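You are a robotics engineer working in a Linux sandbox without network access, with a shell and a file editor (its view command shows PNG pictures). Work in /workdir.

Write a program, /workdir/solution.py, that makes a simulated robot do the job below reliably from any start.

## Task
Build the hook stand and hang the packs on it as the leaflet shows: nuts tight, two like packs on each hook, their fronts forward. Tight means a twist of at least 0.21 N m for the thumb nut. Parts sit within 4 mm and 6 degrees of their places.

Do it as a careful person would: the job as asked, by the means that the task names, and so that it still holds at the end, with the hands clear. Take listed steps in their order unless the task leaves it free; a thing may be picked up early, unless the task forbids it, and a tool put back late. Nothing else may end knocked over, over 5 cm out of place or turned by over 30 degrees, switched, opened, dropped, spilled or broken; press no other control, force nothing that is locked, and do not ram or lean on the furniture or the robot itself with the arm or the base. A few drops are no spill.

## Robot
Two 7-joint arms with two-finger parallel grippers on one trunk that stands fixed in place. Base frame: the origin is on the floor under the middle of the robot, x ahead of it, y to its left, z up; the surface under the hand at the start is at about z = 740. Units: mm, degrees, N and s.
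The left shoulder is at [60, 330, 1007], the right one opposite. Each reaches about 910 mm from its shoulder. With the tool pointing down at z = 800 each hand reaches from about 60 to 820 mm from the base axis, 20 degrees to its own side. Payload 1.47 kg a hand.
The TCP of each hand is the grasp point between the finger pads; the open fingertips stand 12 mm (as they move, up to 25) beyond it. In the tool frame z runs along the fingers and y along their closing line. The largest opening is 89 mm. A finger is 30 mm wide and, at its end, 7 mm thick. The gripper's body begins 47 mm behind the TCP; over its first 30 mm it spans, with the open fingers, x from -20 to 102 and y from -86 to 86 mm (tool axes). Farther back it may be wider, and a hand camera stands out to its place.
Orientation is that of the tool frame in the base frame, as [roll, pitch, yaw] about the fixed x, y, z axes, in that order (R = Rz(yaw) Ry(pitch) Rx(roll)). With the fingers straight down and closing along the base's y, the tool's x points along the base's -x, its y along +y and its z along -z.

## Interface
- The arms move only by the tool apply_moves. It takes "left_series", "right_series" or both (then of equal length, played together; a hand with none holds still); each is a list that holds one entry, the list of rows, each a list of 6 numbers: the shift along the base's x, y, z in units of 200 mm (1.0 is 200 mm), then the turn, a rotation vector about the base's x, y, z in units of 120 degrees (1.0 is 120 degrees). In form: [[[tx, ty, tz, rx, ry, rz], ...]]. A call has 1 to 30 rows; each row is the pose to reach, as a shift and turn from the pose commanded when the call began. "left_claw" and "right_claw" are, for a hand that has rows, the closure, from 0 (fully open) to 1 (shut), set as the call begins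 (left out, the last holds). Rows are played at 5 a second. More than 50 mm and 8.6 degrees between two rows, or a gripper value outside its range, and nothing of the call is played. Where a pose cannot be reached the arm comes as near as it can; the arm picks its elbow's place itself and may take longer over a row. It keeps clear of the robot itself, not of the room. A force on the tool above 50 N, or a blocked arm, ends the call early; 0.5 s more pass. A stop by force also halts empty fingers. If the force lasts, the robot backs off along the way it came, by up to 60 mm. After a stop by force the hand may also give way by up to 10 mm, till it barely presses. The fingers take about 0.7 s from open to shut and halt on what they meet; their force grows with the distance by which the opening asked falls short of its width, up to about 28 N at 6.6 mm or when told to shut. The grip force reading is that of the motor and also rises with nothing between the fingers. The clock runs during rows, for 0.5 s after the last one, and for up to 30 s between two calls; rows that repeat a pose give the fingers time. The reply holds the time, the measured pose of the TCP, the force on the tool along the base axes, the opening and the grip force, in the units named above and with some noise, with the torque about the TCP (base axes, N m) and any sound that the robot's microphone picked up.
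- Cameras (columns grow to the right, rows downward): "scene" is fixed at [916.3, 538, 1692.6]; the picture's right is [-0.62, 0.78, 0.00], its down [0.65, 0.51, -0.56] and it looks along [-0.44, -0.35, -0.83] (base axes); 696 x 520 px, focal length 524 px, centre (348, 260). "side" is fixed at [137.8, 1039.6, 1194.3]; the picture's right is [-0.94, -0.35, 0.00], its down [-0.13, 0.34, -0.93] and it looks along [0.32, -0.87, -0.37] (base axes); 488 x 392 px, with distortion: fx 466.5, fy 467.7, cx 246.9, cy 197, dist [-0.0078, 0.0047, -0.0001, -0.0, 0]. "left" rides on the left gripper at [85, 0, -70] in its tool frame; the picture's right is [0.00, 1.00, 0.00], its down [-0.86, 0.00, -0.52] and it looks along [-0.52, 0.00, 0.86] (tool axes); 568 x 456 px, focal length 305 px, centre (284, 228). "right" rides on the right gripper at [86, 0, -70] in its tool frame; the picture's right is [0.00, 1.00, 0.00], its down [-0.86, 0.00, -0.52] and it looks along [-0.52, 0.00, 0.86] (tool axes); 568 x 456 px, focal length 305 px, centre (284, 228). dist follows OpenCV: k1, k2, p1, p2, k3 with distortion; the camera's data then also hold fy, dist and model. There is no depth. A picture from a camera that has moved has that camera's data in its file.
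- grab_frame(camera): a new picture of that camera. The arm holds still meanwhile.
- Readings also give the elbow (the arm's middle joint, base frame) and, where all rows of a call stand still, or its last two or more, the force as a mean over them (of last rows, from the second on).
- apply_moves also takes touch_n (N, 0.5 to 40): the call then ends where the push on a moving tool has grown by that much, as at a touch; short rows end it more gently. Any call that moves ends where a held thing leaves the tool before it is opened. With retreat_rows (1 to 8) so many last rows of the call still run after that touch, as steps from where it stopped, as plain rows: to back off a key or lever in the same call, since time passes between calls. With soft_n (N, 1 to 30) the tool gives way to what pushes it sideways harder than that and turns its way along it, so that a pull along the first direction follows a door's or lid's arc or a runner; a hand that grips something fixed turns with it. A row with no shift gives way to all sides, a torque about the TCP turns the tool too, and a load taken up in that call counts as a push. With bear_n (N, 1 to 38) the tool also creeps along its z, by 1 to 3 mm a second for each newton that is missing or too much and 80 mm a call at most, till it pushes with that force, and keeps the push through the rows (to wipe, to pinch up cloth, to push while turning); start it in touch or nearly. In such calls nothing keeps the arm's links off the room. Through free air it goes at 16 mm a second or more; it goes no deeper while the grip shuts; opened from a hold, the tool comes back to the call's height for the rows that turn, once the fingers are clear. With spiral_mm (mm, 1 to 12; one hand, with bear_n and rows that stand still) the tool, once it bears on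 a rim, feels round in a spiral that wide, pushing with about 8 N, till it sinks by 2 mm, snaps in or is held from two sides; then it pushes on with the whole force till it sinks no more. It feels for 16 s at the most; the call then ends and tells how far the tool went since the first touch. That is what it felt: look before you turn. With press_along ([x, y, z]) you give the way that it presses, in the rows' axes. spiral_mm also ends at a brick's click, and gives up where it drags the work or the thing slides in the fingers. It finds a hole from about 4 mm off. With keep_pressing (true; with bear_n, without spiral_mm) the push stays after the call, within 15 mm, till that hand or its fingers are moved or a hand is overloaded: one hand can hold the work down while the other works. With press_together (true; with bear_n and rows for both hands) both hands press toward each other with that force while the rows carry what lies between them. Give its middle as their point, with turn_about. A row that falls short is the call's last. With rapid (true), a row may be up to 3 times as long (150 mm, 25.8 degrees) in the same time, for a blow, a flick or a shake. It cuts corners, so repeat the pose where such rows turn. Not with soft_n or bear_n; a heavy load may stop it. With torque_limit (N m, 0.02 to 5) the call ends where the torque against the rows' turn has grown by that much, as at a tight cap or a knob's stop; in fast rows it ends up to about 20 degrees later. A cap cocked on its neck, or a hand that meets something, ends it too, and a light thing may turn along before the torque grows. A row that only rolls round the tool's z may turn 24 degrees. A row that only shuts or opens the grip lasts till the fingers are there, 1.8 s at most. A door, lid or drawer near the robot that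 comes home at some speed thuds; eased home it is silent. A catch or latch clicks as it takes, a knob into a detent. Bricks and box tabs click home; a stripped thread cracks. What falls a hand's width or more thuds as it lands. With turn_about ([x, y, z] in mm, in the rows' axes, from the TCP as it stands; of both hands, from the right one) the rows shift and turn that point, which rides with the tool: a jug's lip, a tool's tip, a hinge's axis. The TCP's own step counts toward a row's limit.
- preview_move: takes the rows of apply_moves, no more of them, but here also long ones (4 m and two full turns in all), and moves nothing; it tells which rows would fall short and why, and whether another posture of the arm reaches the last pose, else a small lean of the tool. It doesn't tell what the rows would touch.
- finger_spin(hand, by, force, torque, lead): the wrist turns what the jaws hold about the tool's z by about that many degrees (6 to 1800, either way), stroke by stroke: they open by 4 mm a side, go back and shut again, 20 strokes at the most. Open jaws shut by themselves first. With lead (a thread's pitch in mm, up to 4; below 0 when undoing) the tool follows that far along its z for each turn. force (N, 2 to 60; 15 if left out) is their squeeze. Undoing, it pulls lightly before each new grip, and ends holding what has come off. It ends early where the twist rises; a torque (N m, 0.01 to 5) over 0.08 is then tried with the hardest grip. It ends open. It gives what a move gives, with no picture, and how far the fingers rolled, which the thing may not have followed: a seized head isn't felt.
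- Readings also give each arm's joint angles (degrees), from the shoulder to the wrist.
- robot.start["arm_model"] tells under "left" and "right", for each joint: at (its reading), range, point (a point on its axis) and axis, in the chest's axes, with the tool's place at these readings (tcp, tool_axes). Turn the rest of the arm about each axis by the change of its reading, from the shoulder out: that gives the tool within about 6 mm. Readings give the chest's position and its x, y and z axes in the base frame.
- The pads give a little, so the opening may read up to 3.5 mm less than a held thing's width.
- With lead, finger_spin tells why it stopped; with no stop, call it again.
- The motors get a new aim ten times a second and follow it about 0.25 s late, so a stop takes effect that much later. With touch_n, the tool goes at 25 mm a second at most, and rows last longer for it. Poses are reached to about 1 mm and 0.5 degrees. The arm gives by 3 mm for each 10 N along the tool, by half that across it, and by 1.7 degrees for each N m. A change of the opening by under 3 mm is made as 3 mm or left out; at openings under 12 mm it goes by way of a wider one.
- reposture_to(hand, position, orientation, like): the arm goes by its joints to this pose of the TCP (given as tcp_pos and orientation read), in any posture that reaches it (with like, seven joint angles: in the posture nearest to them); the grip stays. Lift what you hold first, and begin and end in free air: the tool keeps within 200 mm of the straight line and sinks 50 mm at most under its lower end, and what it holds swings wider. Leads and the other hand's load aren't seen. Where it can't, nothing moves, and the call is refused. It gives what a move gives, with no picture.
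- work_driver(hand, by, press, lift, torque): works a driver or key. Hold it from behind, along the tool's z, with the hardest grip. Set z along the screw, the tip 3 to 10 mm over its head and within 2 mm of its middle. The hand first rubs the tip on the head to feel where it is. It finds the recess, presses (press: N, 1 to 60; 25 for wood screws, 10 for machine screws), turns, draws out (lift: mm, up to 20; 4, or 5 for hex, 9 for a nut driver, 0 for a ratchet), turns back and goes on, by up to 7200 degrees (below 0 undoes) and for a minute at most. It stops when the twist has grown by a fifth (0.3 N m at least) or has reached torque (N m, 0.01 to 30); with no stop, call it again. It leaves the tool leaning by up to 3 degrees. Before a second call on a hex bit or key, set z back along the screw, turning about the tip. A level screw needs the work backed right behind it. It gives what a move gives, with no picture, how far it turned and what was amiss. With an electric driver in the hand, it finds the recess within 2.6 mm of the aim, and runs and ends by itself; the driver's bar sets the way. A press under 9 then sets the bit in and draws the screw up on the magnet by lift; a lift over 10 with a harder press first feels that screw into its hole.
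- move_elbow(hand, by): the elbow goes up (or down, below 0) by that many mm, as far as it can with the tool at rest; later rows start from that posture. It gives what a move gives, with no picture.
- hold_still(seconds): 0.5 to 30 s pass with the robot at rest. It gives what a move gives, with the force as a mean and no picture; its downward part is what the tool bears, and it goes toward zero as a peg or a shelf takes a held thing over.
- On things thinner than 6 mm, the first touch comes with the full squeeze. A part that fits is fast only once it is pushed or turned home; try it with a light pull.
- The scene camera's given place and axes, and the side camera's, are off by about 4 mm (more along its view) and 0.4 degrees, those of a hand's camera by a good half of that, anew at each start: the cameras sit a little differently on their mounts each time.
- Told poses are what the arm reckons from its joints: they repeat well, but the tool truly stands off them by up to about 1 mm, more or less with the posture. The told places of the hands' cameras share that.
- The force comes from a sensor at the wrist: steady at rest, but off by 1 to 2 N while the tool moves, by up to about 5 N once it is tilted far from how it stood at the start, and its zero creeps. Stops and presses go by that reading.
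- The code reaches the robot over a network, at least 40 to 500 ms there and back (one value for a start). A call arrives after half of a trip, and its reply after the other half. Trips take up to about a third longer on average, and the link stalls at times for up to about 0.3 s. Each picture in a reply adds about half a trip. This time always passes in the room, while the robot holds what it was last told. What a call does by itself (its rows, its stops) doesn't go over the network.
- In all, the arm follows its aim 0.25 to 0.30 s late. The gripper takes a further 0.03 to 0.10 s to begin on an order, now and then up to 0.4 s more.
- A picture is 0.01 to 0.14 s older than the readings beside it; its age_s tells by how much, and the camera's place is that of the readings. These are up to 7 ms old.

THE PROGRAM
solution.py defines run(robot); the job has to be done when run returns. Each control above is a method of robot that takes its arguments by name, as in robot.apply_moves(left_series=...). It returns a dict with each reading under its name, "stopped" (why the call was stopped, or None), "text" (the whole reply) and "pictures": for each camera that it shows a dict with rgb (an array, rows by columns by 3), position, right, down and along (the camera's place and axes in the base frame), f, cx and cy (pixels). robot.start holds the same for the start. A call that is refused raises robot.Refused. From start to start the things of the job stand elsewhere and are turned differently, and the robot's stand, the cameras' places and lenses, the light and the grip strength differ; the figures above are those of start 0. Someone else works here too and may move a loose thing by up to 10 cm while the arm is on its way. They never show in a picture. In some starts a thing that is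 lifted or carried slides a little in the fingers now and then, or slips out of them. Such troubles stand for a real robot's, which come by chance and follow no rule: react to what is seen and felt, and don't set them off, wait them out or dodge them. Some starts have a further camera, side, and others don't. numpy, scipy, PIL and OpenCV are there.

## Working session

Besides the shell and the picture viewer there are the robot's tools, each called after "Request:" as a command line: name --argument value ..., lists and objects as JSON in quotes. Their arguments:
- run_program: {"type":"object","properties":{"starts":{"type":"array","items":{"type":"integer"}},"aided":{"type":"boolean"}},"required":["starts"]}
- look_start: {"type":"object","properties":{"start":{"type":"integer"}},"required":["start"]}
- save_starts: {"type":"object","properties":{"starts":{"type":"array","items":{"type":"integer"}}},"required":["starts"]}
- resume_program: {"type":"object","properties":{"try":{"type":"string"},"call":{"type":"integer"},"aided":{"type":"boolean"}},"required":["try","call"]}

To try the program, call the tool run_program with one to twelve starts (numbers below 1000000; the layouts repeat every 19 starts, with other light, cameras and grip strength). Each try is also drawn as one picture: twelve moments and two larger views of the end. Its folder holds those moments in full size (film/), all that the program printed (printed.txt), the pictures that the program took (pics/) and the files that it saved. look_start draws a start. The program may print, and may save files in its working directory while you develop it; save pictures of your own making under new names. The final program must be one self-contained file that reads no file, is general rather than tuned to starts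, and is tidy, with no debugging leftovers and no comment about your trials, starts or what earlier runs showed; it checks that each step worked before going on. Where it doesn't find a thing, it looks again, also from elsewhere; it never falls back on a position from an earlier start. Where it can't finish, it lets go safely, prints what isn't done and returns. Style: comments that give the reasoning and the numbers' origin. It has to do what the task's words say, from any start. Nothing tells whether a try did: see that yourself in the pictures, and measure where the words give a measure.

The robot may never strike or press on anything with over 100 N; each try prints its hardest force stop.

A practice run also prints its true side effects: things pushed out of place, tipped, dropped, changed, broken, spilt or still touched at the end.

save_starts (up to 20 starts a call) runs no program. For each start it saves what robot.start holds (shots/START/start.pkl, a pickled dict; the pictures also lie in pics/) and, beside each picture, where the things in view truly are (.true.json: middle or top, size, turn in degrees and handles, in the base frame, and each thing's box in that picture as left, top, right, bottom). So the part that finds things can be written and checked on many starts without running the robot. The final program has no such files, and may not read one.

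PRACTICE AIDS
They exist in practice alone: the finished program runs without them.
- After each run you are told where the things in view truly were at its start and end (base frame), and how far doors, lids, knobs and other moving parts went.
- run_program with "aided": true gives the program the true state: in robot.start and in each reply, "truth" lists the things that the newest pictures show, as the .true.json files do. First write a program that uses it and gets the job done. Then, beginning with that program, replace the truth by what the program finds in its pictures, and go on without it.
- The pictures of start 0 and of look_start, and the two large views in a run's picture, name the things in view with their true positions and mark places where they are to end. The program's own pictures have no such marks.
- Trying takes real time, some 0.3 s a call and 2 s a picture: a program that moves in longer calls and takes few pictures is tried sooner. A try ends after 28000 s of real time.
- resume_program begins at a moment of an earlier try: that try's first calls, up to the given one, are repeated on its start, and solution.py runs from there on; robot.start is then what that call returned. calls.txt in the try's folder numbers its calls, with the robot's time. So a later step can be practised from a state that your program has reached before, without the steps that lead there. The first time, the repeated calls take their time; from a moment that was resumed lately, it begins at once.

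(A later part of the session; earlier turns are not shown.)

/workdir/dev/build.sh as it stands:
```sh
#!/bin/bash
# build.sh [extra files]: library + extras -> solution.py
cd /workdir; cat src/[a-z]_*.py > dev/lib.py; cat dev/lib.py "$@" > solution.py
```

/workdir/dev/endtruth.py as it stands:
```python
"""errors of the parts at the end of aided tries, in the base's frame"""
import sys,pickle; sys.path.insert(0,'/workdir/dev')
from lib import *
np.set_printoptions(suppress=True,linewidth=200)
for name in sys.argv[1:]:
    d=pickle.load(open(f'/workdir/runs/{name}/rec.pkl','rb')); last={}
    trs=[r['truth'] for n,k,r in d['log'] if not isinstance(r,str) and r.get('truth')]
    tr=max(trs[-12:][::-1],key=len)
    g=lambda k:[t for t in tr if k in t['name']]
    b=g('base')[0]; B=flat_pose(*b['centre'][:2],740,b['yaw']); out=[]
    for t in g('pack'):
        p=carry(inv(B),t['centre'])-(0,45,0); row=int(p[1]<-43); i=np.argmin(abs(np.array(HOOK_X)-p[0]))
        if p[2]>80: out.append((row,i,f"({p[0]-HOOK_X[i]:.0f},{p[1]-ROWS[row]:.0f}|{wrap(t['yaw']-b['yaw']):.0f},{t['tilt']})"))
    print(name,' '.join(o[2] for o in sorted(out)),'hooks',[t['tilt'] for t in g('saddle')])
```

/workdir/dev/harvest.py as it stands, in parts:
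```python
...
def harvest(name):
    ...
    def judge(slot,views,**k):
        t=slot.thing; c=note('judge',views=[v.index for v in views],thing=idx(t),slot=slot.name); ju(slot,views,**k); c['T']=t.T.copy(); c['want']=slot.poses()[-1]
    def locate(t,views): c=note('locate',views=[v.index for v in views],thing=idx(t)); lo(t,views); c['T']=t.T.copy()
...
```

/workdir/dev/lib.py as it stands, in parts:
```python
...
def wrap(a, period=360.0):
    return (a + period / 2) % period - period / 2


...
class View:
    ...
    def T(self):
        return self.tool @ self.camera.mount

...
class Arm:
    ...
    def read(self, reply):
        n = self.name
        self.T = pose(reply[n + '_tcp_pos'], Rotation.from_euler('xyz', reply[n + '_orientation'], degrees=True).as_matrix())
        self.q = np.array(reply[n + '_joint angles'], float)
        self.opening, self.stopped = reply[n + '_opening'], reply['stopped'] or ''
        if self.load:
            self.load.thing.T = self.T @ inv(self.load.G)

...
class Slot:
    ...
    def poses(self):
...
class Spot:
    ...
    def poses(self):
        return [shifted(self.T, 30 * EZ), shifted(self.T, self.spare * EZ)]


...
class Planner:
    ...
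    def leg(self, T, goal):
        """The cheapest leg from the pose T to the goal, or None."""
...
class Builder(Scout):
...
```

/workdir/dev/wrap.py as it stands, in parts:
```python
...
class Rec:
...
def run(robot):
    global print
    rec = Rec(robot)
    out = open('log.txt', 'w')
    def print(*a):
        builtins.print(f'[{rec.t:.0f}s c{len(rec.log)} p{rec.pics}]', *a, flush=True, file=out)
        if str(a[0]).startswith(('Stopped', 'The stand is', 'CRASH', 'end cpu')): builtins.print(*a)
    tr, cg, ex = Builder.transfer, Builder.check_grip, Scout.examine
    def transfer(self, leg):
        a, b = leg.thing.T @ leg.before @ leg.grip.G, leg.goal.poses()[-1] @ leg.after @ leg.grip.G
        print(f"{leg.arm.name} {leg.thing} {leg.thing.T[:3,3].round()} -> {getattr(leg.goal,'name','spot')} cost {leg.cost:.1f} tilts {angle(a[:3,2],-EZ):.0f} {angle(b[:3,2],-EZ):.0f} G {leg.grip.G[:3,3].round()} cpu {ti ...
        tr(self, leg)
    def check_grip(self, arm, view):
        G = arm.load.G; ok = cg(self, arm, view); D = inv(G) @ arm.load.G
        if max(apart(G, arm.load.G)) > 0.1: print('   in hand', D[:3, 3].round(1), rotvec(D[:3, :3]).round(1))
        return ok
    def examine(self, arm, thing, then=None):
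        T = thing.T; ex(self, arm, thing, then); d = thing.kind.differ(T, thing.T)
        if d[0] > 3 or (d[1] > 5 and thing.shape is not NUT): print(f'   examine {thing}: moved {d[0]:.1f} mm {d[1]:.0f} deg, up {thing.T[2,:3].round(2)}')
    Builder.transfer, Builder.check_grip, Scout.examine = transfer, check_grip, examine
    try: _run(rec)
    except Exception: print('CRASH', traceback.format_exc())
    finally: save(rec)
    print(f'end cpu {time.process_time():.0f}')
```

```bash
cd /workdir; python3 - <<'EOF'
s=open('dev/harvest.py').read()
s=s.replace("ju(slot,views,**k); c['T']=t.T.copy(); c['want']=slot.poses()[-1]","r=ju(slot,views,**k); c['T']=t.T.copy(); c['want']=slot.poses()[-1]; return r")
open('dev/harvest.py','w').write(s)
s=open('dev/wrap.py').read()
s=s.replace("    Builder.transfer, Builder.check_grip","""    dr = Builder.drag
    def drag(self, leg):
        print(f"{leg.arm.name} DRAG {leg.thing} {leg.thing.T[:3,3].round()} by {leg.away[0].round()}"); dr(self, leg)
    Builder.drag = drag
    Builder.transfer, Builder.check_grip""")
open('dev/wrap.py','w').write(s)
EOF
bash dev/build.sh dev/wrap.py; python3 -c "import solution"; cp -r src /tmp/src018
```

```text
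(no output)
```

Request:
run_program --starts '[4,11,15,40,54,55,56,29,32,25,22,26]' --aided true

```text
start 4: the program ran to its end; ended at 2340 s after 823 calls; force stops 0; side effects: none; picture: runs/018_start4/film.png
truly, at the start (base frame, mm): hook stand base middle [615.0, -40.0, 759.0], turned -90.0 degrees; square post middle [705.0, 350.0, 827.0], turned -90.0 degrees; square post middle [705.0, 280.0, 827.0], turned -90.0 degrees; crossbar middle [517.0, -2.0, 752.0], turned -91.0 degrees; saddle hook middle [647.0, 425.0, 756.0], turned 136.0 degrees; hair tie pack middle [653.0, -353.0, 789.0], turned 166.0 degrees; hair tie pack middle [741.0, -462.0, 789.0], turned 164.0 degrees; saddle hook middle [409.0, 289.0, 756.0], turned -147.0 degrees; hair clip pack middle [534.0, -324.0, 789.0], turned 123.0 degrees; hair clip pack middle [438.0, -172.0, 789.0], turned -120.0 degrees; saddle hook middle [733.0, 99.0, 756.0], turned -8.0 degrees; shower cap pack middle [461.0, -527.0, 789.0], turned 18.0 degrees; shower cap pack middle [709.0, -277.0, 789.0], turned 165.0 degrees; saddle hook middle [754.0, -32.0, 756.0], turned 81.0 degrees; hair net pack middle [646.0, -422.0, 789.0], turned -62.0 degrees; hair net pack middle [624.0, -252.0, 789.0], turned 137.0 degrees
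truly, at the end (base frame, mm): hook stand base middle [615.0, -40.0, 759.0], turned -90.0 degrees; square post middle [660.0, 106.0, 826.0], turned -93.0 degrees; square post middle [660.0, -186.0, 826.0], turned -93.0 degrees; crossbar middle [660.0, -39.0, 887.0], turned -90.0 degrees; saddle hook middle [624.0, -7.0, 890.0], turned -90.0 degrees; hair tie pack middle [639.0, 59.0, 842.0], turned -89.0 degrees; hair tie pack middle [599.0, 60.0, 841.0], turned -91.0 degrees; saddle hook middle [624.0, 59.0, 890.0], turned -90.0 degrees; hair clip pack middle [598.0, -7.0, 841.0], turned -89.0 degrees; hair clip pack middle [640.0, -7.0, 842.0], turned -88.0 degrees; saddle hook middle [624.0, -71.0, 890.0], turned -90.0 degrees; shower cap pack middle [597.0, -71.0, 841.0], turned -90.0 degrees; shower cap pack middle [640.0, -71.0, 842.0], turned -92.0 degrees; saddle hook middle [624.0, -138.0, 890.0], turned -90.0 degrees; hair net pack middle [639.0, -138.0, 842.0], turned -90.0 degrees; hair net pack middle [599.0, -137.0, 841.0], turned -90.0 degrees
The stand is built and all packs hang on it.
end cpu 520

start 11: the program ran to its end; ended at 1843 s after 678 calls; force stops 0; side effects: none; picture: runs/018_start11/film.png
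truly, at the start (base frame, mm): hook stand base middle [465.0, -40.0, 759.0], turned -90.0 degrees; square post middle [555.0, 350.0, 827.0], turned -90.0 degrees; square post middle [555.0, 280.0, 827.0], turned -90.0 degrees; crossbar middle [277.0, -85.0, 752.0], turned 83.0 degrees; saddle hook middle [330.0, 141.0, 756.0], turned 94.0 degrees; hair tie pack middle [377.0, -411.0, 789.0], turned -21.0 degrees; hair tie pack middle [339.0, -513.0, 789.0], turned -137.0 degrees; saddle hook middle [354.0, 19.0, 756.0], turned 158.0 degrees; hair clip pack middle [358.0, -205.0, 789.0], turned -103.0 degrees; hair clip pack middle [530.0, -253.0, 789.0], turned 141.0 degrees; saddle hook middle [477.0, 255.0, 764.0], turned -115.0 degrees; shower cap pack middle [484.0, -341.0, 789.0], turned 82.0 degrees; shower cap pack middle [312.0, -306.0, 789.0], turned 177.0 degrees; saddle hook middle [586.0, 91.0, 756.0], turned 166.0 degrees; hair net pack middle [438.0, -464.0, 789.0], turned 176.0 degrees; hair net pack middle [610.0, -230.0, 789.0], turned -47.0 degrees
truly, at the end (base frame, mm): hook stand base middle [465.0, -40.0, 759.0], turned -90.0 degrees; square post middle [509.0, 106.0, 827.0], turned -91.0 degrees; square post middle [509.0, -186.0, 827.0], turned 180.0 degrees; crossbar middle [507.0, -39.0, 887.0], turned 90.0 degrees; saddle hook middle [471.0, -4.0, 890.0], turned -90.0 degrees; hair tie pack middle [452.0, 61.0, 840.0], turned -88.0 degrees; hair tie pack middle [488.0, 62.0, 841.0], turned -92.0 degrees; saddle hook middle [471.0, 62.0, 890.0], turned -90.0 degrees; hair clip pack middle [489.0, -4.0, 842.0], turned -92.0 degrees; hair clip pack middle [447.0, -4.0, 840.0], turned -90.0 degrees; saddle hook middle [470.0, -138.0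, 890.0], turned -90.0 degrees; shower cap pack middle [450.0, -70.0, 840.0], turned -90.0 degrees; shower cap pack middle [487.0, -71.0, 842.0], turned -93.0 degrees; saddle hook middle [471.0, -71.0, 890.0], turned -90.0 degrees; hair net pack middle [444.0, -137.0, 840.0], turned -90.0 degrees; hair net pack middle [486.0, -138.0, 842.0], turned -90.0 degrees
end cpu 296

start 15: the program ran to its end; ended at 1425 s after 485 calls; force stops 0; side effects: none; picture: runs/018_start15/film.png
truly, at the start (base frame, mm): hook stand base middle [444.0, -77.0, 759.0], turned -90.0 degrees; square post middle [555.0, 300.0, 827.0], turned -90.0 degrees; square post middle [555.0, 230.0, 827.0], turned -90.0 degrees; crossbar middle [313.0, -74.0, 752.0], turned 89.0 degrees; saddle hook middle [439.0, 141.0, 764.0], turned -120.0 degrees; hair tie pack middle [309.0, -361.0, 789.0], turned -100.0 degrees; hair tie pack middle [511.0, -348.0, 789.0], turned 144.0 degrees; saddle hook middle [639.0, 224.0, 756.0], turned 12.0 degrees; hair clip pack middle [583.0, -201.0, 789.0], turned 130.0 degrees; hair clip pack middle [432.0, -289.0, 789.0], turned -152.0 degrees; saddle hook middle [476.0, 298.0, 764.0], turned 93.0 degrees; shower cap pack middle [450.0, -505.0, 789.0], turned -151.0 degrees; shower cap pack middle [292.0, -277.0, 789.0], turned -45.0 degrees; saddle hook middle [617.0, 375.0, 756.0], turned 75.0 degrees; hair net pack middle [621.0, -377.0, 789.0], turned 144.0 degrees; hair net pack middle [300.0, -464.0, 789.0], turned -140.0 degrees
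truly, at the end (base frame, mm): hook stand base middle [444.0, -77.0, 759.0], turned -90.0 degrees; square post middle [489.0, 69.0, 826.0], turned -93.0 degrees; square post middle [488.0, -223.0, 826.0], turned 177.0 degrees; crossbar middle [489.0, -77.0, 887.0], turned 90.0 degrees; saddle hook middle [452.0, -111.0, 890.0], turned -90.0 degrees; hair tie pack middle [427.0, 21.0, 841.0], turned -90.0 degrees; hair tie pack middle [468.0, 22.0, 842.0], turned -92.0 degrees; saddle hook middle [452.0, 21.0, 890.0], turned -90.0 degrees; hair clip pack middle [468.0, -44.0, 842.0], turned -93.0 degrees; hair clip pack middle [427.0, -44.0, 841.0], turned -90.0 degrees; saddle hook middle [452.0, -177.0, 890.0], turned -90.0 degrees; shower cap pack middle [467.0, -110.0, 842.0], turned -91.0 degrees; shower cap pack middle [426.0, -111.0, 841.0], turned -90.0 degrees; saddle hook middle [452.0, -45.0, 890.0], turned -90.0 degrees; hair net pack middle [426.0, -177.0, 841.0], turned -89.0 degrees; hair net pack middle [468.0, -177.0, 842.0], turned -90.0 degrees
The stand is built and all packs hang on it.
end cpu 254

start 40: the program ran to its end; ended at 1848 s after 575 calls; force stops 0; side effects: none; picture: runs/018_start40/film.png
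truly, at the start (base frame, mm): hook stand base middle [529.0, -79.0, 759.0], turned -87.0 degrees; square post middle [605.0, 300.0, 827.0], turned -90.0 degrees; square post middle [605.0, 230.0, 827.0], turned -90.0 degrees; crossbar middle [390.0, -137.0, 752.0], turned -88.0 degrees; saddle hook middle [484.0, 178.0, 764.0], turned -130.0 degrees; hair tie pack middle [586.0, -350.0, 789.0], turned -68.0 degrees; hair tie pack middle [442.0, -426.0, 789.0], turned 3.0 degrees; saddle hook middle [331.0, -13.0, 756.0], turned 176.0 degrees; hair clip pack middle [442.0, -542.0, 789.0], turned 25.0 degrees; hair clip pack middle [652.0, -282.0, 789.0], turned 104.0 degrees; saddle hook middle [701.0, 213.0, 756.0], turned 82.0 degrees; shower cap pack middle [596.0, -442.0, 789.0], turned -58.0 degrees; shower cap pack middle [688.0, -457.0, 789.0], turned -10.0 degrees; saddle hook middle [585.0, 413.0, 756.0], turned -140.0 degrees; hair net pack middle [474.0, -360.0, 789.0], turned -167.0 degrees; hair net pack middle [529.0, -433.0, 789.0], turned -94.0 degrees
truly, at the end (base frame, mm): hook stand base middle [529.0, -79.0, 759.0], turned -87.0 degrees; square post middle [565.0, 69.0, 826.0], turned -89.0 degrees; square post middle [582.0, -221.0, 826.0], turned -179.0 degrees; crossbar middle [573.0, -76.0, 887.0], turned -86.0 degrees; saddle hook middle [543.0, -178.0, 890.0], turned -86.0 degrees; hair tie pack middle [546.0, 23.0, 842.0], turned -86.0 degrees; hair tie pack middle [505.0, 20.0, 841.0], turned -86.0 degrees; saddle hook middle [531.0, 22.0, 890.0], turned -86.0 degrees; hair clip pack middle [552.0, -45.0, 842.0], turned -89.0 degrees; hair clip pack middle [510.0, -47.0, 841.0], turned -87.0 degrees; saddle hook middle [535.0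, -46.0, 890.0], turned -86.0 degrees; shower cap pack middle [555.0, -110.0, 842.0], turned -89.0 degrees; shower cap pack middle [514.0, -112.0, 841.0], turned -87.0 degrees; saddle hook middle [539.0, -112.0, 890.0], turned -86.0 degrees; hair net pack middle [558.0, -177.0, 842.0], turned -87.0 degrees; hair net pack middle [518.0, -179.0, 841.0], turned -87.0 degrees
The stand is built and all packs hang on it.
end cpu 367

start 54: the program ran to its end; ended at 2083 s after 735 calls; force stops 0; side effects: none; picture: runs/018_start54/film.png
truly, at the start (base frame, mm): hook stand base middle [561.0, -20.0, 759.0], turned -87.0 degrees; square post middle [605.0, 400.0, 827.0], turned -90.0 degrees; square post middle [605.0, 330.0, 827.0], turned -90.0 degrees; crossbar middle [384.0, -34.0, 752.0], turned 76.0 degrees; saddle hook middle [521.0, 234.0, 764.0], turned -62.0 degrees; hair tie pack middle [369.0, -336.0, 789.0], turned 101.0 degrees; hair tie pack middle [626.0, -248.0, 789.0], turned 15.0 degrees; saddle hook middle [634.0, 467.0, 756.0], turned 55.0 degrees; hair clip pack middle [530.0, -340.0, 789.0], turned -43.0 degrees; hair clip pack middle [506.0, -254.0, 789.0], turned -176.0 degrees; saddle hook middle [481.0, 311.0, 764.0], turned 87.0 degrees; shower cap pack middle [607.0, -313.0, 789.0], turned 42.0 degrees; shower cap pack middle [510.0, -494.0, 789.0], turned -20.0 degrees; saddle hook middle [521.0, 434.0, 764.0], turned -156.0 degrees; hair net pack middle [643.0, -385.0, 789.0], turned 126.0 degrees; hair net pack middle [423.0, -426.0, 789.0], turned 114.0 degrees
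truly, at the end (base frame, mm): hook stand base middle [561.0, -20.0, 759.0], turned -87.0 degrees; square post middle [614.0, -163.0, 826.0], turned -89.0 degrees; square post middle [598.0, 128.0, 826.0], turned -90.0 degrees; crossbar middle [606.0, -18.0, 887.0], turned 93.0 degrees; saddle hook middle [576.0, -119.0, 890.0], turned -87.0 degrees; hair tie pack middle [578.0, 79.0, 842.0], turned -88.0 degrees; hair tie pack middle [536.0, 77.0, 841.0], turned -85.0 degrees; saddle hook middle [564.0, 78.0, 890.0], turned -87.0 degrees; hair clip pack middle [583.0, 16.0, 842.0], turned -89.0 degrees; hair clip pack middle [542.0, 13.0, 841.0], turned -87.0 degrees; saddle hook middle [572.0, -52.0, 890.0], turned -87.0 degrees; shower cap pack middle [544.0, -53.0, 841.0], turned -87.0 degrees; shower cap pack middle [586.0, -51.0, 842.0], turned -86.0 degrees; saddle hook middle [568.0, 14.0, 890.0], turned -87.0 degrees; hair net pack middle [590.0, -118.0, 842.0], turned -87.0 degrees; hair net pack middle [548.0, -120.0, 841.0], turned -86.0 degrees
The stand is built and all packs hang on it.
end cpu 323

start 55: the program ran to its end; ended at 1638 s after 534 calls; force stops 0; side effects: none; picture: runs/018_start55/film.png
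truly, at the start (base frame, mm): hook stand base middle [507.0, -70.0, 759.0], turned 1.0 degrees; square post middle [555.0, 400.0, 827.0], turned -90.0 degrees; square post middle [555.0, 330.0, 827.0], turned -90.0 degrees; crossbar middle [296.0, 47.0, 752.0], turned 102.0 degrees; saddle hook middle [608.0, 504.0, 756.0], turned 143.0 degrees; hair tie pack middle [493.0, -194.0, 789.0], turned -127.0 degrees; hair tie pack middle [458.0, -321.0, 789.0], turned -29.0 degrees; saddle hook middle [433.0, 432.0, 764.0], turned 90.0 degrees; hair clip pack middle [330.0, -222.0, 789.0], turned 95.0 degrees; hair clip pack middle [578.0, -181.0, 789.0], turned -9.0 degrees; saddle hook middle [412.0, 182.0, 756.0], turned -118.0 degrees; shower cap pack middle [264.0, -211.0, 789.0], turned -164.0 degrees; shower cap pack middle [542.0, -453.0, 789.0], turned -65.0 degrees; saddle hook middle [323.0, 310.0, 764.0], turned 12.0 degrees; hair net pack middle [673.0, -368.0, 789.0], turned 72.0 degrees; hair net pack middle [298.0, -304.0, 789.0], turned 69.0 degrees
truly, at the end (base frame, mm): hook stand base middle [507.0, -70.0, 759.0], turned 1.0 degrees; square post middle [652.0, -23.0, 826.0], turned -92.0 degrees; square post middle [360.0, -27.0, 826.0], turned 179.0 degrees; crossbar middle [507.0, -25.0, 887.0], turned -179.0 degrees; saddle hook middle [475.0, -62.0, 890.0], turned 1.0 degrees; hair tie pack middle [408.0, -50.0, 842.0], turned 0.0 degrees; hair tie pack middle [409.0, -86.0, 841.0], turned 1.0 degrees; saddle hook middle [608.0, -60.0, 890.0], turned 1.0 degrees; hair clip pack middle [474.0, -48.0, 842.0], turned -1.0 degrees; hair clip pack middle [475.0, -84.0, 841.0], turned 0.0 degrees; saddle hook middle [409.0, -63.0, 890.0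], turned 1.0 degrees; shower cap pack middle [541.0, -46.0, 842.0], turned 0.0 degrees; shower cap pack middle [542.0, -83.0, 841.0], turned -2.0 degrees; saddle hook middle [541.0, -61.0, 890.0], turned 1.0 degrees; hair net pack middle [608.0, -46.0, 842.0], turned 1.0 degrees; hair net pack middle [609.0, -88.0, 841.0], turned 2.0 degrees
The stand is built and all packs hang on it.
end cpu 248

start 56: the program ran to its end; ended at 1610 s after 522 calls; force stops 0; side effects: none; picture: runs/018_start56/film.png
truly, at the start (base frame, mm): hook stand base middle [553.0, -72.0, 759.0], turned 131.0 degrees; square post middle [605.0, 300.0, 827.0], turned -90.0 degrees; square post middle [605.0, 230.0, 827.0], turned -90.0 degrees; crossbar middle [365.0, -90.0, 752.0], turned -90.0 degrees; saddle hook middle [450.0, 274.0, 764.0], turned 102.0 degrees; hair tie pack middle [576.0, -384.0, 789.0], turned -136.0 degrees; hair tie pack middle [591.0, -457.0, 789.0], turned 115.0 degrees; saddle hook middle [305.0, 35.0, 756.0], turned -154.0 degrees; hair clip pack middle [380.0, -309.0, 789.0], turned -1.0 degrees; hair clip pack middle [571.0, -310.0, 789.0], turned 134.0 degrees; saddle hook middle [616.0, 170.0, 764.0], turned 63.0 degrees; shower cap pack middle [357.0, -500.0, 789.0], turned -4.0 degrees; shower cap pack middle [426.0, -578.0, 789.0], turned -81.0 degrees; saddle hook middle [569.0, 384.0, 756.0], turned 59.0 degrees; hair net pack middle [465.0, -389.0, 789.0], turned -98.0 degrees; hair net pack middle [687.0, -429.0, 789.0], turned 72.0 degrees
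truly, at the end (base frame, mm): hook stand base middle [553.0, -72.0, 759.0], turned 131.0 degrees; square post middle [615.0, -212.0, 826.0], turned -142.0 degrees; square post middle [424.0, 10.0, 826.0], turned -142.0 degrees; crossbar middle [519.0, -101.0, 887.0], turned -49.0 degrees; saddle hook middle [568.0, -102.0, 890.0], turned 131.0 degrees; hair tie pack middle [632.0, -134.0, 841.0], turned 132.0 degrees; hair tie pack middle [602.0, -162.0, 842.0], turned 130.0 degrees; saddle hook middle [612.0, -152.0, 890.0], turned 131.0 degrees; hair clip pack middle [590.0, -85.0, 841.0], turned 131.0 degrees; hair clip pack middle [558.0, -113.0, 842.0], turned 129.0 degrees; saddle hook middle [525.0, -52.0, 890.0], turned 131.0 degrees; shower cap pack middle [515.0, -62.0, 842.0], turned 129.0 degrees; shower cap pack middle [545.0, -35.0, 841.0], turned 132.0 degrees; saddle hook middle [481.0, -3.0, 890.0], turned 131.0 degrees; hair net pack middle [502.0, 15.0, 841.0], turned 132.0 degrees; hair net pack middle [472.0, -11.0, 842.0], turned 131.0 degrees
The stand is built and all packs hang on it.
end cpu 257

start 29: the program ran to its end; ended at 1541 s after 522 calls; force stops 0; side effects: none; picture: runs/018_start29/film.png
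truly, at the start (base frame, mm): hook stand base middle [515.0, -90.0, 759.0], turned -90.0 degrees; square post middle [605.0, 300.0, 827.0], turned -90.0 degrees; square post middle [605.0, 230.0, 827.0], turned -90.0 degrees; crossbar middle [364.0, -75.0, 752.0], turned 104.0 degrees; saddle hook middle [493.0, 405.0, 756.0], turned -105.0 degrees; hair tie pack middle [589.0, -469.0, 789.0], turned 81.0 degrees; hair tie pack middle [383.0, -426.0, 789.0], turned -41.0 degrees; saddle hook middle [438.0, 213.0, 764.0], turned 27.0 degrees; hair clip pack middle [619.0, -368.0, 789.0], turned -62.0 degrees; hair clip pack middle [628.0, -263.0, 789.0], turned -36.0 degrees; saddle hook middle [705.0, 216.0, 756.0], turned -180.0 degrees; shower cap pack middle [523.0, -564.0, 789.0], turned 18.0 degrees; shower cap pack middle [413.0, -518.0, 789.0], turned -100.0 degrees; saddle hook middle [647.0, -91.0, 756.0], turned 89.0 degrees; hair net pack middle [412.0, -626.0, 789.0], turned -21.0 degrees; hair net pack middle [662.0, -481.0, 789.0], turned -14.0 degrees
truly, at the end (base frame, mm): hook stand base middle [515.0, -90.0, 759.0], turned -90.0 degrees; square post middle [560.0, 56.0, 826.0], turned -93.0 degrees; square post middle [560.0, -235.0, 826.0], turned 179.0 degrees; crossbar middle [560.0, -90.0, 887.0], turned 90.0 degrees; saddle hook middle [524.0, -123.0, 890.0], turned -90.0 degrees; hair tie pack middle [499.0, 10.0, 841.0], turned -92.0 degrees; hair tie pack middle [538.0, 11.0, 842.0], turned -92.0 degrees; saddle hook middle [523.0, 10.0, 890.0], turned -90.0 degrees; hair clip pack middle [539.0, -57.0, 842.0], turned -92.0 degrees; hair clip pack middle [498.0, -57.0, 841.0], turned -90.0 degrees; saddle hook middle [523.0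, -58.0, 890.0], turned -90.0 degrees; shower cap pack middle [499.0, -124.0, 841.0], turned -88.0 degrees; shower cap pack middle [539.0, -123.0, 842.0], turned -93.0 degrees; saddle hook middle [524.0, -189.0, 890.0], turned -90.0 degrees; hair net pack middle [497.0, -189.0, 841.0], turned -90.0 degrees; hair net pack middle [539.0, -189.0, 842.0], turned -90.0 degrees
The stand is built and all packs hang on it.
end cpu 283

start 32: the program ran to its end; ended at 1949 s after 609 calls; force stops 0; side effects: none; picture: runs/018_start32/film.png
truly, at the start (base frame, mm): hook stand base middle [600.0, -59.0, 759.0], turned -91.0 degrees; square post middle [655.0, 400.0, 827.0], turned -90.0 degrees; square post middle [655.0, 330.0, 827.0], turned -90.0 degrees; crossbar middle [441.0, 31.0, 752.0], turned -94.0 degrees; saddle hook middle [422.0, 483.0, 750.0], turned 91.0 degrees; hair tie pack middle [479.0, -414.0, 789.0], turned -5.0 degrees; hair tie pack middle [544.0, -481.0, 789.0], turned -69.0 degrees; saddle hook middle [643.0, 190.0, 756.0], turned -105.0 degrees; hair clip pack middle [613.0, -291.0, 789.0], turned 85.0 degrees; hair clip pack middle [709.0, 62.0, 789.0], turned 97.0 degrees; saddle hook middle [677.0, 272.0, 764.0], turned 86.0 degrees; shower cap pack middle [383.0, -300.0, 789.0], turned -122.0 degrees; shower cap pack middle [396.0, -233.0, 789.0], turned 172.0 degrees; saddle hook middle [571.0, 315.0, 764.0], turned 18.0 degrees; hair net pack middle [497.0, -106.0, 789.0], turned -95.0 degrees; hair net pack middle [434.0, -173.0, 789.0], turned 173.0 degrees
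truly, at the end (base frame, mm): hook stand base middle [600.0, -59.0, 759.0], turned -91.0 degrees; square post middle [643.0, -205.0, 826.0], turned -93.0 degrees; square post middle [646.0, 86.0, 826.0], turned -93.0 degrees; crossbar middle [644.0, -60.0, 887.0], turned -91.0 degrees; saddle hook middle [607.0, -159.0, 890.0], turned -91.0 degrees; hair tie pack middle [582.0, 39.0, 840.0], turned -94.0 degrees; hair tie pack middle [625.0, 39.0, 842.0], turned -90.0 degrees; saddle hook middle [608.0, -27.0, 890.0], turned -91.0 degrees; hair clip pack middle [624.0, -26.0, 842.0], turned -92.0 degrees; hair clip pack middle [581.0, -27.0, 840.0], turned -91.0 degrees; saddle hook middle [607.0, -92.0, 890.0], turned -91.0 degrees; shower cap pack middle [621.0, -92.0, 842.0], turned -92.0 degrees; shower cap pack middle [580.0, -91.0, 840.0], turned -90.0 degrees; saddle hook middle [609.0, 39.0, 890.0], turned -91.0 degrees; hair net pack middle [582.0, -159.0, 841.0], turned -91.0 degrees; hair net pack middle [622.0, -159.0, 842.0], turned -91.0 degrees
The stand is built and all packs hang on it.
end cpu 356

start 25: the program ran to its end; ended at 1694 s after 605 calls; force stops 0; side effects: none; picture: runs/018_start25/film.png
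truly, at the start (base frame, mm): hook stand base middle [468.0, -75.0, 759.0], turned -93.0 degrees; square post middle [555.0, 300.0, 827.0], turned -90.0 degrees; square post middle [555.0, 230.0, 827.0], turned -90.0 degrees; crossbar middle [365.0, -44.0, 752.0], turned -91.0 degrees; saddle hook middle [632.0, 128.0, 756.0], turned -40.0 degrees; hair tie pack middle [337.0, -276.0, 789.0], turned 142.0 degrees; hair tie pack middle [483.0, -473.0, 789.0], turned 165.0 degrees; saddle hook middle [301.0, 331.0, 764.0], turned -163.0 degrees; hair clip pack middle [380.0, -430.0, 789.0], turned -7.0 degrees; hair clip pack middle [632.0, -278.0, 789.0], turned 1.0 degrees; saddle hook middle [384.0, 200.0, 772.0], turned -90.0 degrees; shower cap pack middle [591.0, -449.0, 789.0], turned 16.0 degrees; shower cap pack middle [518.0, -283.0, 789.0], turned -136.0 degrees; saddle hook middle [269.0, 182.0, 756.0], turned -10.0 degrees; hair net pack middle [591.0, -366.0, 789.0], turned -49.0 degrees; hair net pack middle [337.0, -512.0, 789.0], turned 142.0 degrees
truly, at the end (base frame, mm): hook stand base middle [468.0, -75.0, 759.0], turned -93.0 degrees; square post middle [519.0, 68.0, 826.0], turned -95.0 degrees; square post middle [505.0, -223.0, 826.0], turned 174.0 degrees; crossbar middle [512.0, -78.0, 887.0], turned -93.0 degrees; saddle hook middle [478.0, -42.0, 890.0], turned -93.0 degrees; hair tie pack middle [453.0, 26.0, 841.0], turned -91.0 degrees; hair tie pack middle [495.0, 24.0, 842.0], turned -94.0 degrees; saddle hook middle [474.0, -108.0, 890.0], turned -93.0 degrees; hair clip pack middle [450.0, -40.0, 841.0], turned -92.0 degrees; hair clip pack middle [493.0, -42.0, 842.0], turned -95.0 degrees; saddle hook middle [481.0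, 24.0, 890.0], turned -93.0 degrees; shower cap pack middle [490.0, -109.0, 842.0], turned -94.0 degrees; shower cap pack middle [447.0, -108.0, 841.0], turned -91.0 degrees; saddle hook middle [471.0, -174.0, 890.0], turned -93.0 degrees; hair net pack middle [487.0, -175.0, 842.0], turned -92.0 degrees; hair net pack middle [445.0, -173.0, 841.0], turned -93.0 degrees
The stand is built and all packs hang on it.
end cpu 270

start 22: the program ran to its end; ended at 1768 s after 657 calls; force stops 0; side effects: none; picture: runs/018_start22/film.png
truly, at the start (base frame, mm): hook stand base middle [430.0, -61.0, 759.0], turned -93.0 degrees; square post middle [555.0, 350.0, 827.0], turned -90.0 degrees; square post middle [555.0, 280.0, 827.0], turned -90.0 degrees; crossbar middle [318.0, -61.0, 752.0], turned -91.0 degrees; saddle hook middle [276.0, 31.0, 756.0], turned -6.0 degrees; hair tie pack middle [556.0, -397.0, 789.0], turned 131.0 degrees; hair tie pack middle [491.0, -334.0, 789.0], turned 126.0 degrees; saddle hook middle [325.0, 183.0, 764.0], turned 23.0 degrees; hair clip pack middle [605.0, -473.0, 789.0], turned -172.0 degrees; hair clip pack middle [564.0, -63.0, 789.0], turned -107.0 degrees; saddle hook middle [604.0, 13.0, 756.0], turned 86.0 degrees; shower cap pack middle [453.0, -437.0, 789.0], turned 80.0 degrees; shower cap pack middle [262.0, -175.0, 789.0], turned -50.0 degrees; saddle hook middle [523.0, 413.0, 756.0], turned -90.0 degrees; hair net pack middle [388.0, -312.0, 789.0], turned 141.0 degrees; hair net pack middle [599.0, -128.0, 789.0], turned 21.0 degrees
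truly, at the end (base frame, mm): hook stand base middle [430.0, -61.0, 759.0], turned -93.0 degrees; square post middle [483.0, 82.0, 826.0], turned -96.0 degrees; square post middle [466.0, -209.0, 826.0], turned 175.0 degrees; crossbar middle [475.0, -64.0, 887.0], turned -93.0 degrees; saddle hook middle [444.0, 37.0, 890.0], turned -93.0 degrees; hair tie pack middle [418.0, 39.0, 841.0], turned -89.0 degrees; hair tie pack middle [460.0, 36.0, 842.0], turned -94.0 degrees; saddle hook middle [441.0, -29.0, 890.0], turned -93.0 degrees; hair clip pack middle [412.0, -27.0, 841.0], turned -89.0 degrees; hair clip pack middle [455.0, -29.0, 842.0], turned -93.0 degrees; saddle hook middle [433.0, -160.0, 890.0], turned -93.0 degrees; shower cap pack middle [452.0, -96.0, 842.0], turned -92.0 degrees; shower cap pack middle [411.0, -94.0, 841.0], turned -93.0 degrees; saddle hook middle [437.0, -95.0, 890.0], turned -93.0 degrees; hair net pack middle [406.0, -159.0, 841.0], turned -93.0 degrees; hair net pack middle [450.0, -161.0, 842.0], turned -92.0 degrees
end cpu 353

start 26: the program ran to its end; ended at 1829 s after 630 calls; force stops 0; side effects: none; picture: runs/018_start26/film.png
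truly, at the start (base frame, mm): hook stand base middle [544.0, -77.0, 759.0], turned -86.0 degrees; square post middle [655.0, 300.0, 827.0], turned -90.0 degrees; square post middle [655.0, 230.0, 827.0], turned -90.0 degrees; crossbar middle [407.0, -91.0, 752.0], turned -80.0 degrees; saddle hook middle [734.0, 260.0, 756.0], turned 80.0 degrees; hair tie pack middle [521.0, -401.0, 789.0], turned -126.0 degrees; hair tie pack middle [503.0, -502.0, 789.0], turned -114.0 degrees; saddle hook middle [455.0, 177.0, 764.0], turned 15.0 degrees; hair clip pack middle [718.0, -381.0, 789.0], turned 109.0 degrees; hair clip pack middle [732.0, -265.0, 789.0], turned -5.0 degrees; saddle hook middle [672.0, 391.0, 756.0], turned -152.0 degrees; shower cap pack middle [453.0, -413.0, 789.0], turned -171.0 degrees; shower cap pack middle [711.0, -82.0, 789.0], turned 73.0 degrees; saddle hook middle [732.0, 100.0, 756.0], turned 177.0 degrees; hair net pack middle [715.0, -155.0, 789.0], turned 143.0 degrees; hair net pack middle [605.0, -307.0, 789.0], turned 174.0 degrees
truly, at the end (base frame, mm): hook stand base middle [544.0, -77.0, 759.0], turned -86.0 degrees; square post middle [579.0, 71.0, 826.0], turned -88.0 degrees; square post middle [598.0, -219.0, 826.0], turned -178.0 degrees; crossbar middle [587.0, -74.0, 887.0], turned -86.0 degrees; saddle hook middle [557.0, -176.0, 890.0], turned -86.0 degrees; hair tie pack middle [519.0, 22.0, 840.0], turned -86.0 degrees; hair tie pack middle [560.0, 25.0, 842.0], turned -89.0 degrees; saddle hook middle [545.0, 24.0, 890.0], turned -86.0 degrees; hair clip pack middle [521.0, -44.0, 840.0], turned -87.0 degrees; hair clip pack middle [564.0, -41.0, 842.0], turned -88.0 degrees; saddle hook middle [553.0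, -111.0, 890.0], turned -86.0 degrees; shower cap pack middle [568.0, -110.0, 842.0], turned -86.0 degrees; shower cap pack middle [525.0, -113.0, 840.0], turned -84.0 degrees; saddle hook middle [549.0, -42.0, 890.0], turned -86.0 degrees; hair net pack middle [530.0, -177.0, 840.0], turned -87.0 degrees; hair net pack middle [573.0, -175.0, 842.0], turned -87.0 degrees
end cpu 338
```

```bash
cd /workdir; for s in 11 22 26; do echo == $s; tail -3 runs/018_start$s/log.txt | cut -c1-200; done; python3 dev/endtruth.py $(cd runs; ls -d 018_*); grep -c Setback runs/018_*/log.txt
```

```text
== 11
[1824s c669 p222] The front blue pack sits 1.4 mm and 1.6 degrees off its place.
[1843s c678 p226] Not done: back purple pack.
[1843s c678 p226] end cpu 296
== 22
[1747s c647 p213] The front blue pack sits 2.2 mm and 1.2 degrees off its place.
[1768s c657 p217] Not done: back purple pack.
[1768s c657 p217] end cpu 353
== 26
[1802s c620 p196] The front pink pack sits 2.3 mm and 1.2 degrees off its place.
[1829s c630 p200] Not done: back purple pack.
[1829s c630 p200] end cpu 338
018_start11 (-3,1|-2,3) (-3,2|-2,3) (-2,0|-3,1) (-1,-1|0,1) (-2,5|2,2) (-3,0|0,1) (-3,3|0,1) (-2,-3|0,3) hooks [4, 4, 4, 4]
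018_start15 (0,2|-2,4) (0,2|-3,4) (0,1|-1,2) (1,2|0,1) (1,1|0,1) (-0,1|0,4) (1,0|0,1) (1,-0|1,1) hooks [3, 3, 3, 3]
018_start22 (1,3|-1,1) (-0,1|0,1) (1,2|1,1) (-0,3|1,1) (-0,1|4,2) (-0,-2|4,3) (1,1|0,1) (0,-1|0,1) hooks [4, 4, 4, 4]
018_start25 (-1,-0|-1,2) (-1,1|-2,2) (-0,2|-1,1) (-0,2|1,1) (-1,-2|2,2) (-1,-2|1,2) (1,-1|2,3) (0,0|0,1) hooks [3, 3, 3, 3]
018_start26 (-2,1|-3,3) (-2,0|-2,4) (2,-0|0,1) (1,0|-1,1) (-2,-0|0,2) (-2,-3|-1,2) (2,-3|2,3) (-0,-3|-1,1) hooks [4, 4, 4, 4]
018_start29 (-2,1|-2,3) (0,2|-2,4) (0,2|-3,3) (0,2|0,2) (-1,2|-2,1) (0,1|0,4) (1,2|2,2) (0,-0|0,2) hooks [4, 4, 4, 4]
018_start32 (1,1|1,1) (-0,1|-1,4) (-0,-0|-1,4) (1,2|0,1) (1,-2|-3,4) (1,-2|0,3) (-1,-1|1,3) (1,2|0,1) hooks [4, 4, 4, 4]
018_start4 (0,2|1,1) (0,3|2,1) (-2,3|-2,3) (-1,2|0,1) (-1,2|-1,2) (0,1|1,1) (-2,0|0,1) (-2,2|0,3) hooks [3, 3, 3, 3]
018_start40 (-2,0|1,1) (0,3|-2,3) (-1,2|-2,3) (0,2|0,1) (-1,-1|1,1) (0,1|0,4) (-1,1|0,2) (0,2|0,1) hooks [4, 4, 4, 4]
018_start54 (1,0|-1,1) (-2,2|-2,3) (-1,1|1,1) (0,2|0,1) (1,-2|2,2) (-1,1|0,1) (-1,-1|0,3) (0,-0|1,1) hooks [3, 3, 3, 3]
018_start55 (0,-0|-1,2) (0,1|-2,2) (1,1|-1,2) (2,0|0,2) (1,4|0,1) (1,5|-1,1) (2,4|-3,1) (3,-2|1,2) hooks [3, 3, 3, 3]
018_start56 (-1,0|-1,3) (-1,1|-2,4) (-1,0|-2,3) (0,-1|0,1) (0,-1|1,3) (-1,-1|0,4) (0,-0|1,1) (0,-1|1,1) hooks [3, 3, 3, 3]
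runs/018_start11/log.txt:3
runs/018_start15/log.txt:0
runs/018_start22/log.txt:7
runs/018_start25/log.txt:4
runs/018_start26/log.txt:1
runs/018_start29/log.txt:1
runs/018_start32/log.txt:1
runs/018_start4/log.txt:4
runs/018_start40/log.txt:5
runs/018_start54/log.txt:3
runs/018_start55/log.txt:0
runs/018_start56/log.txt:0
```

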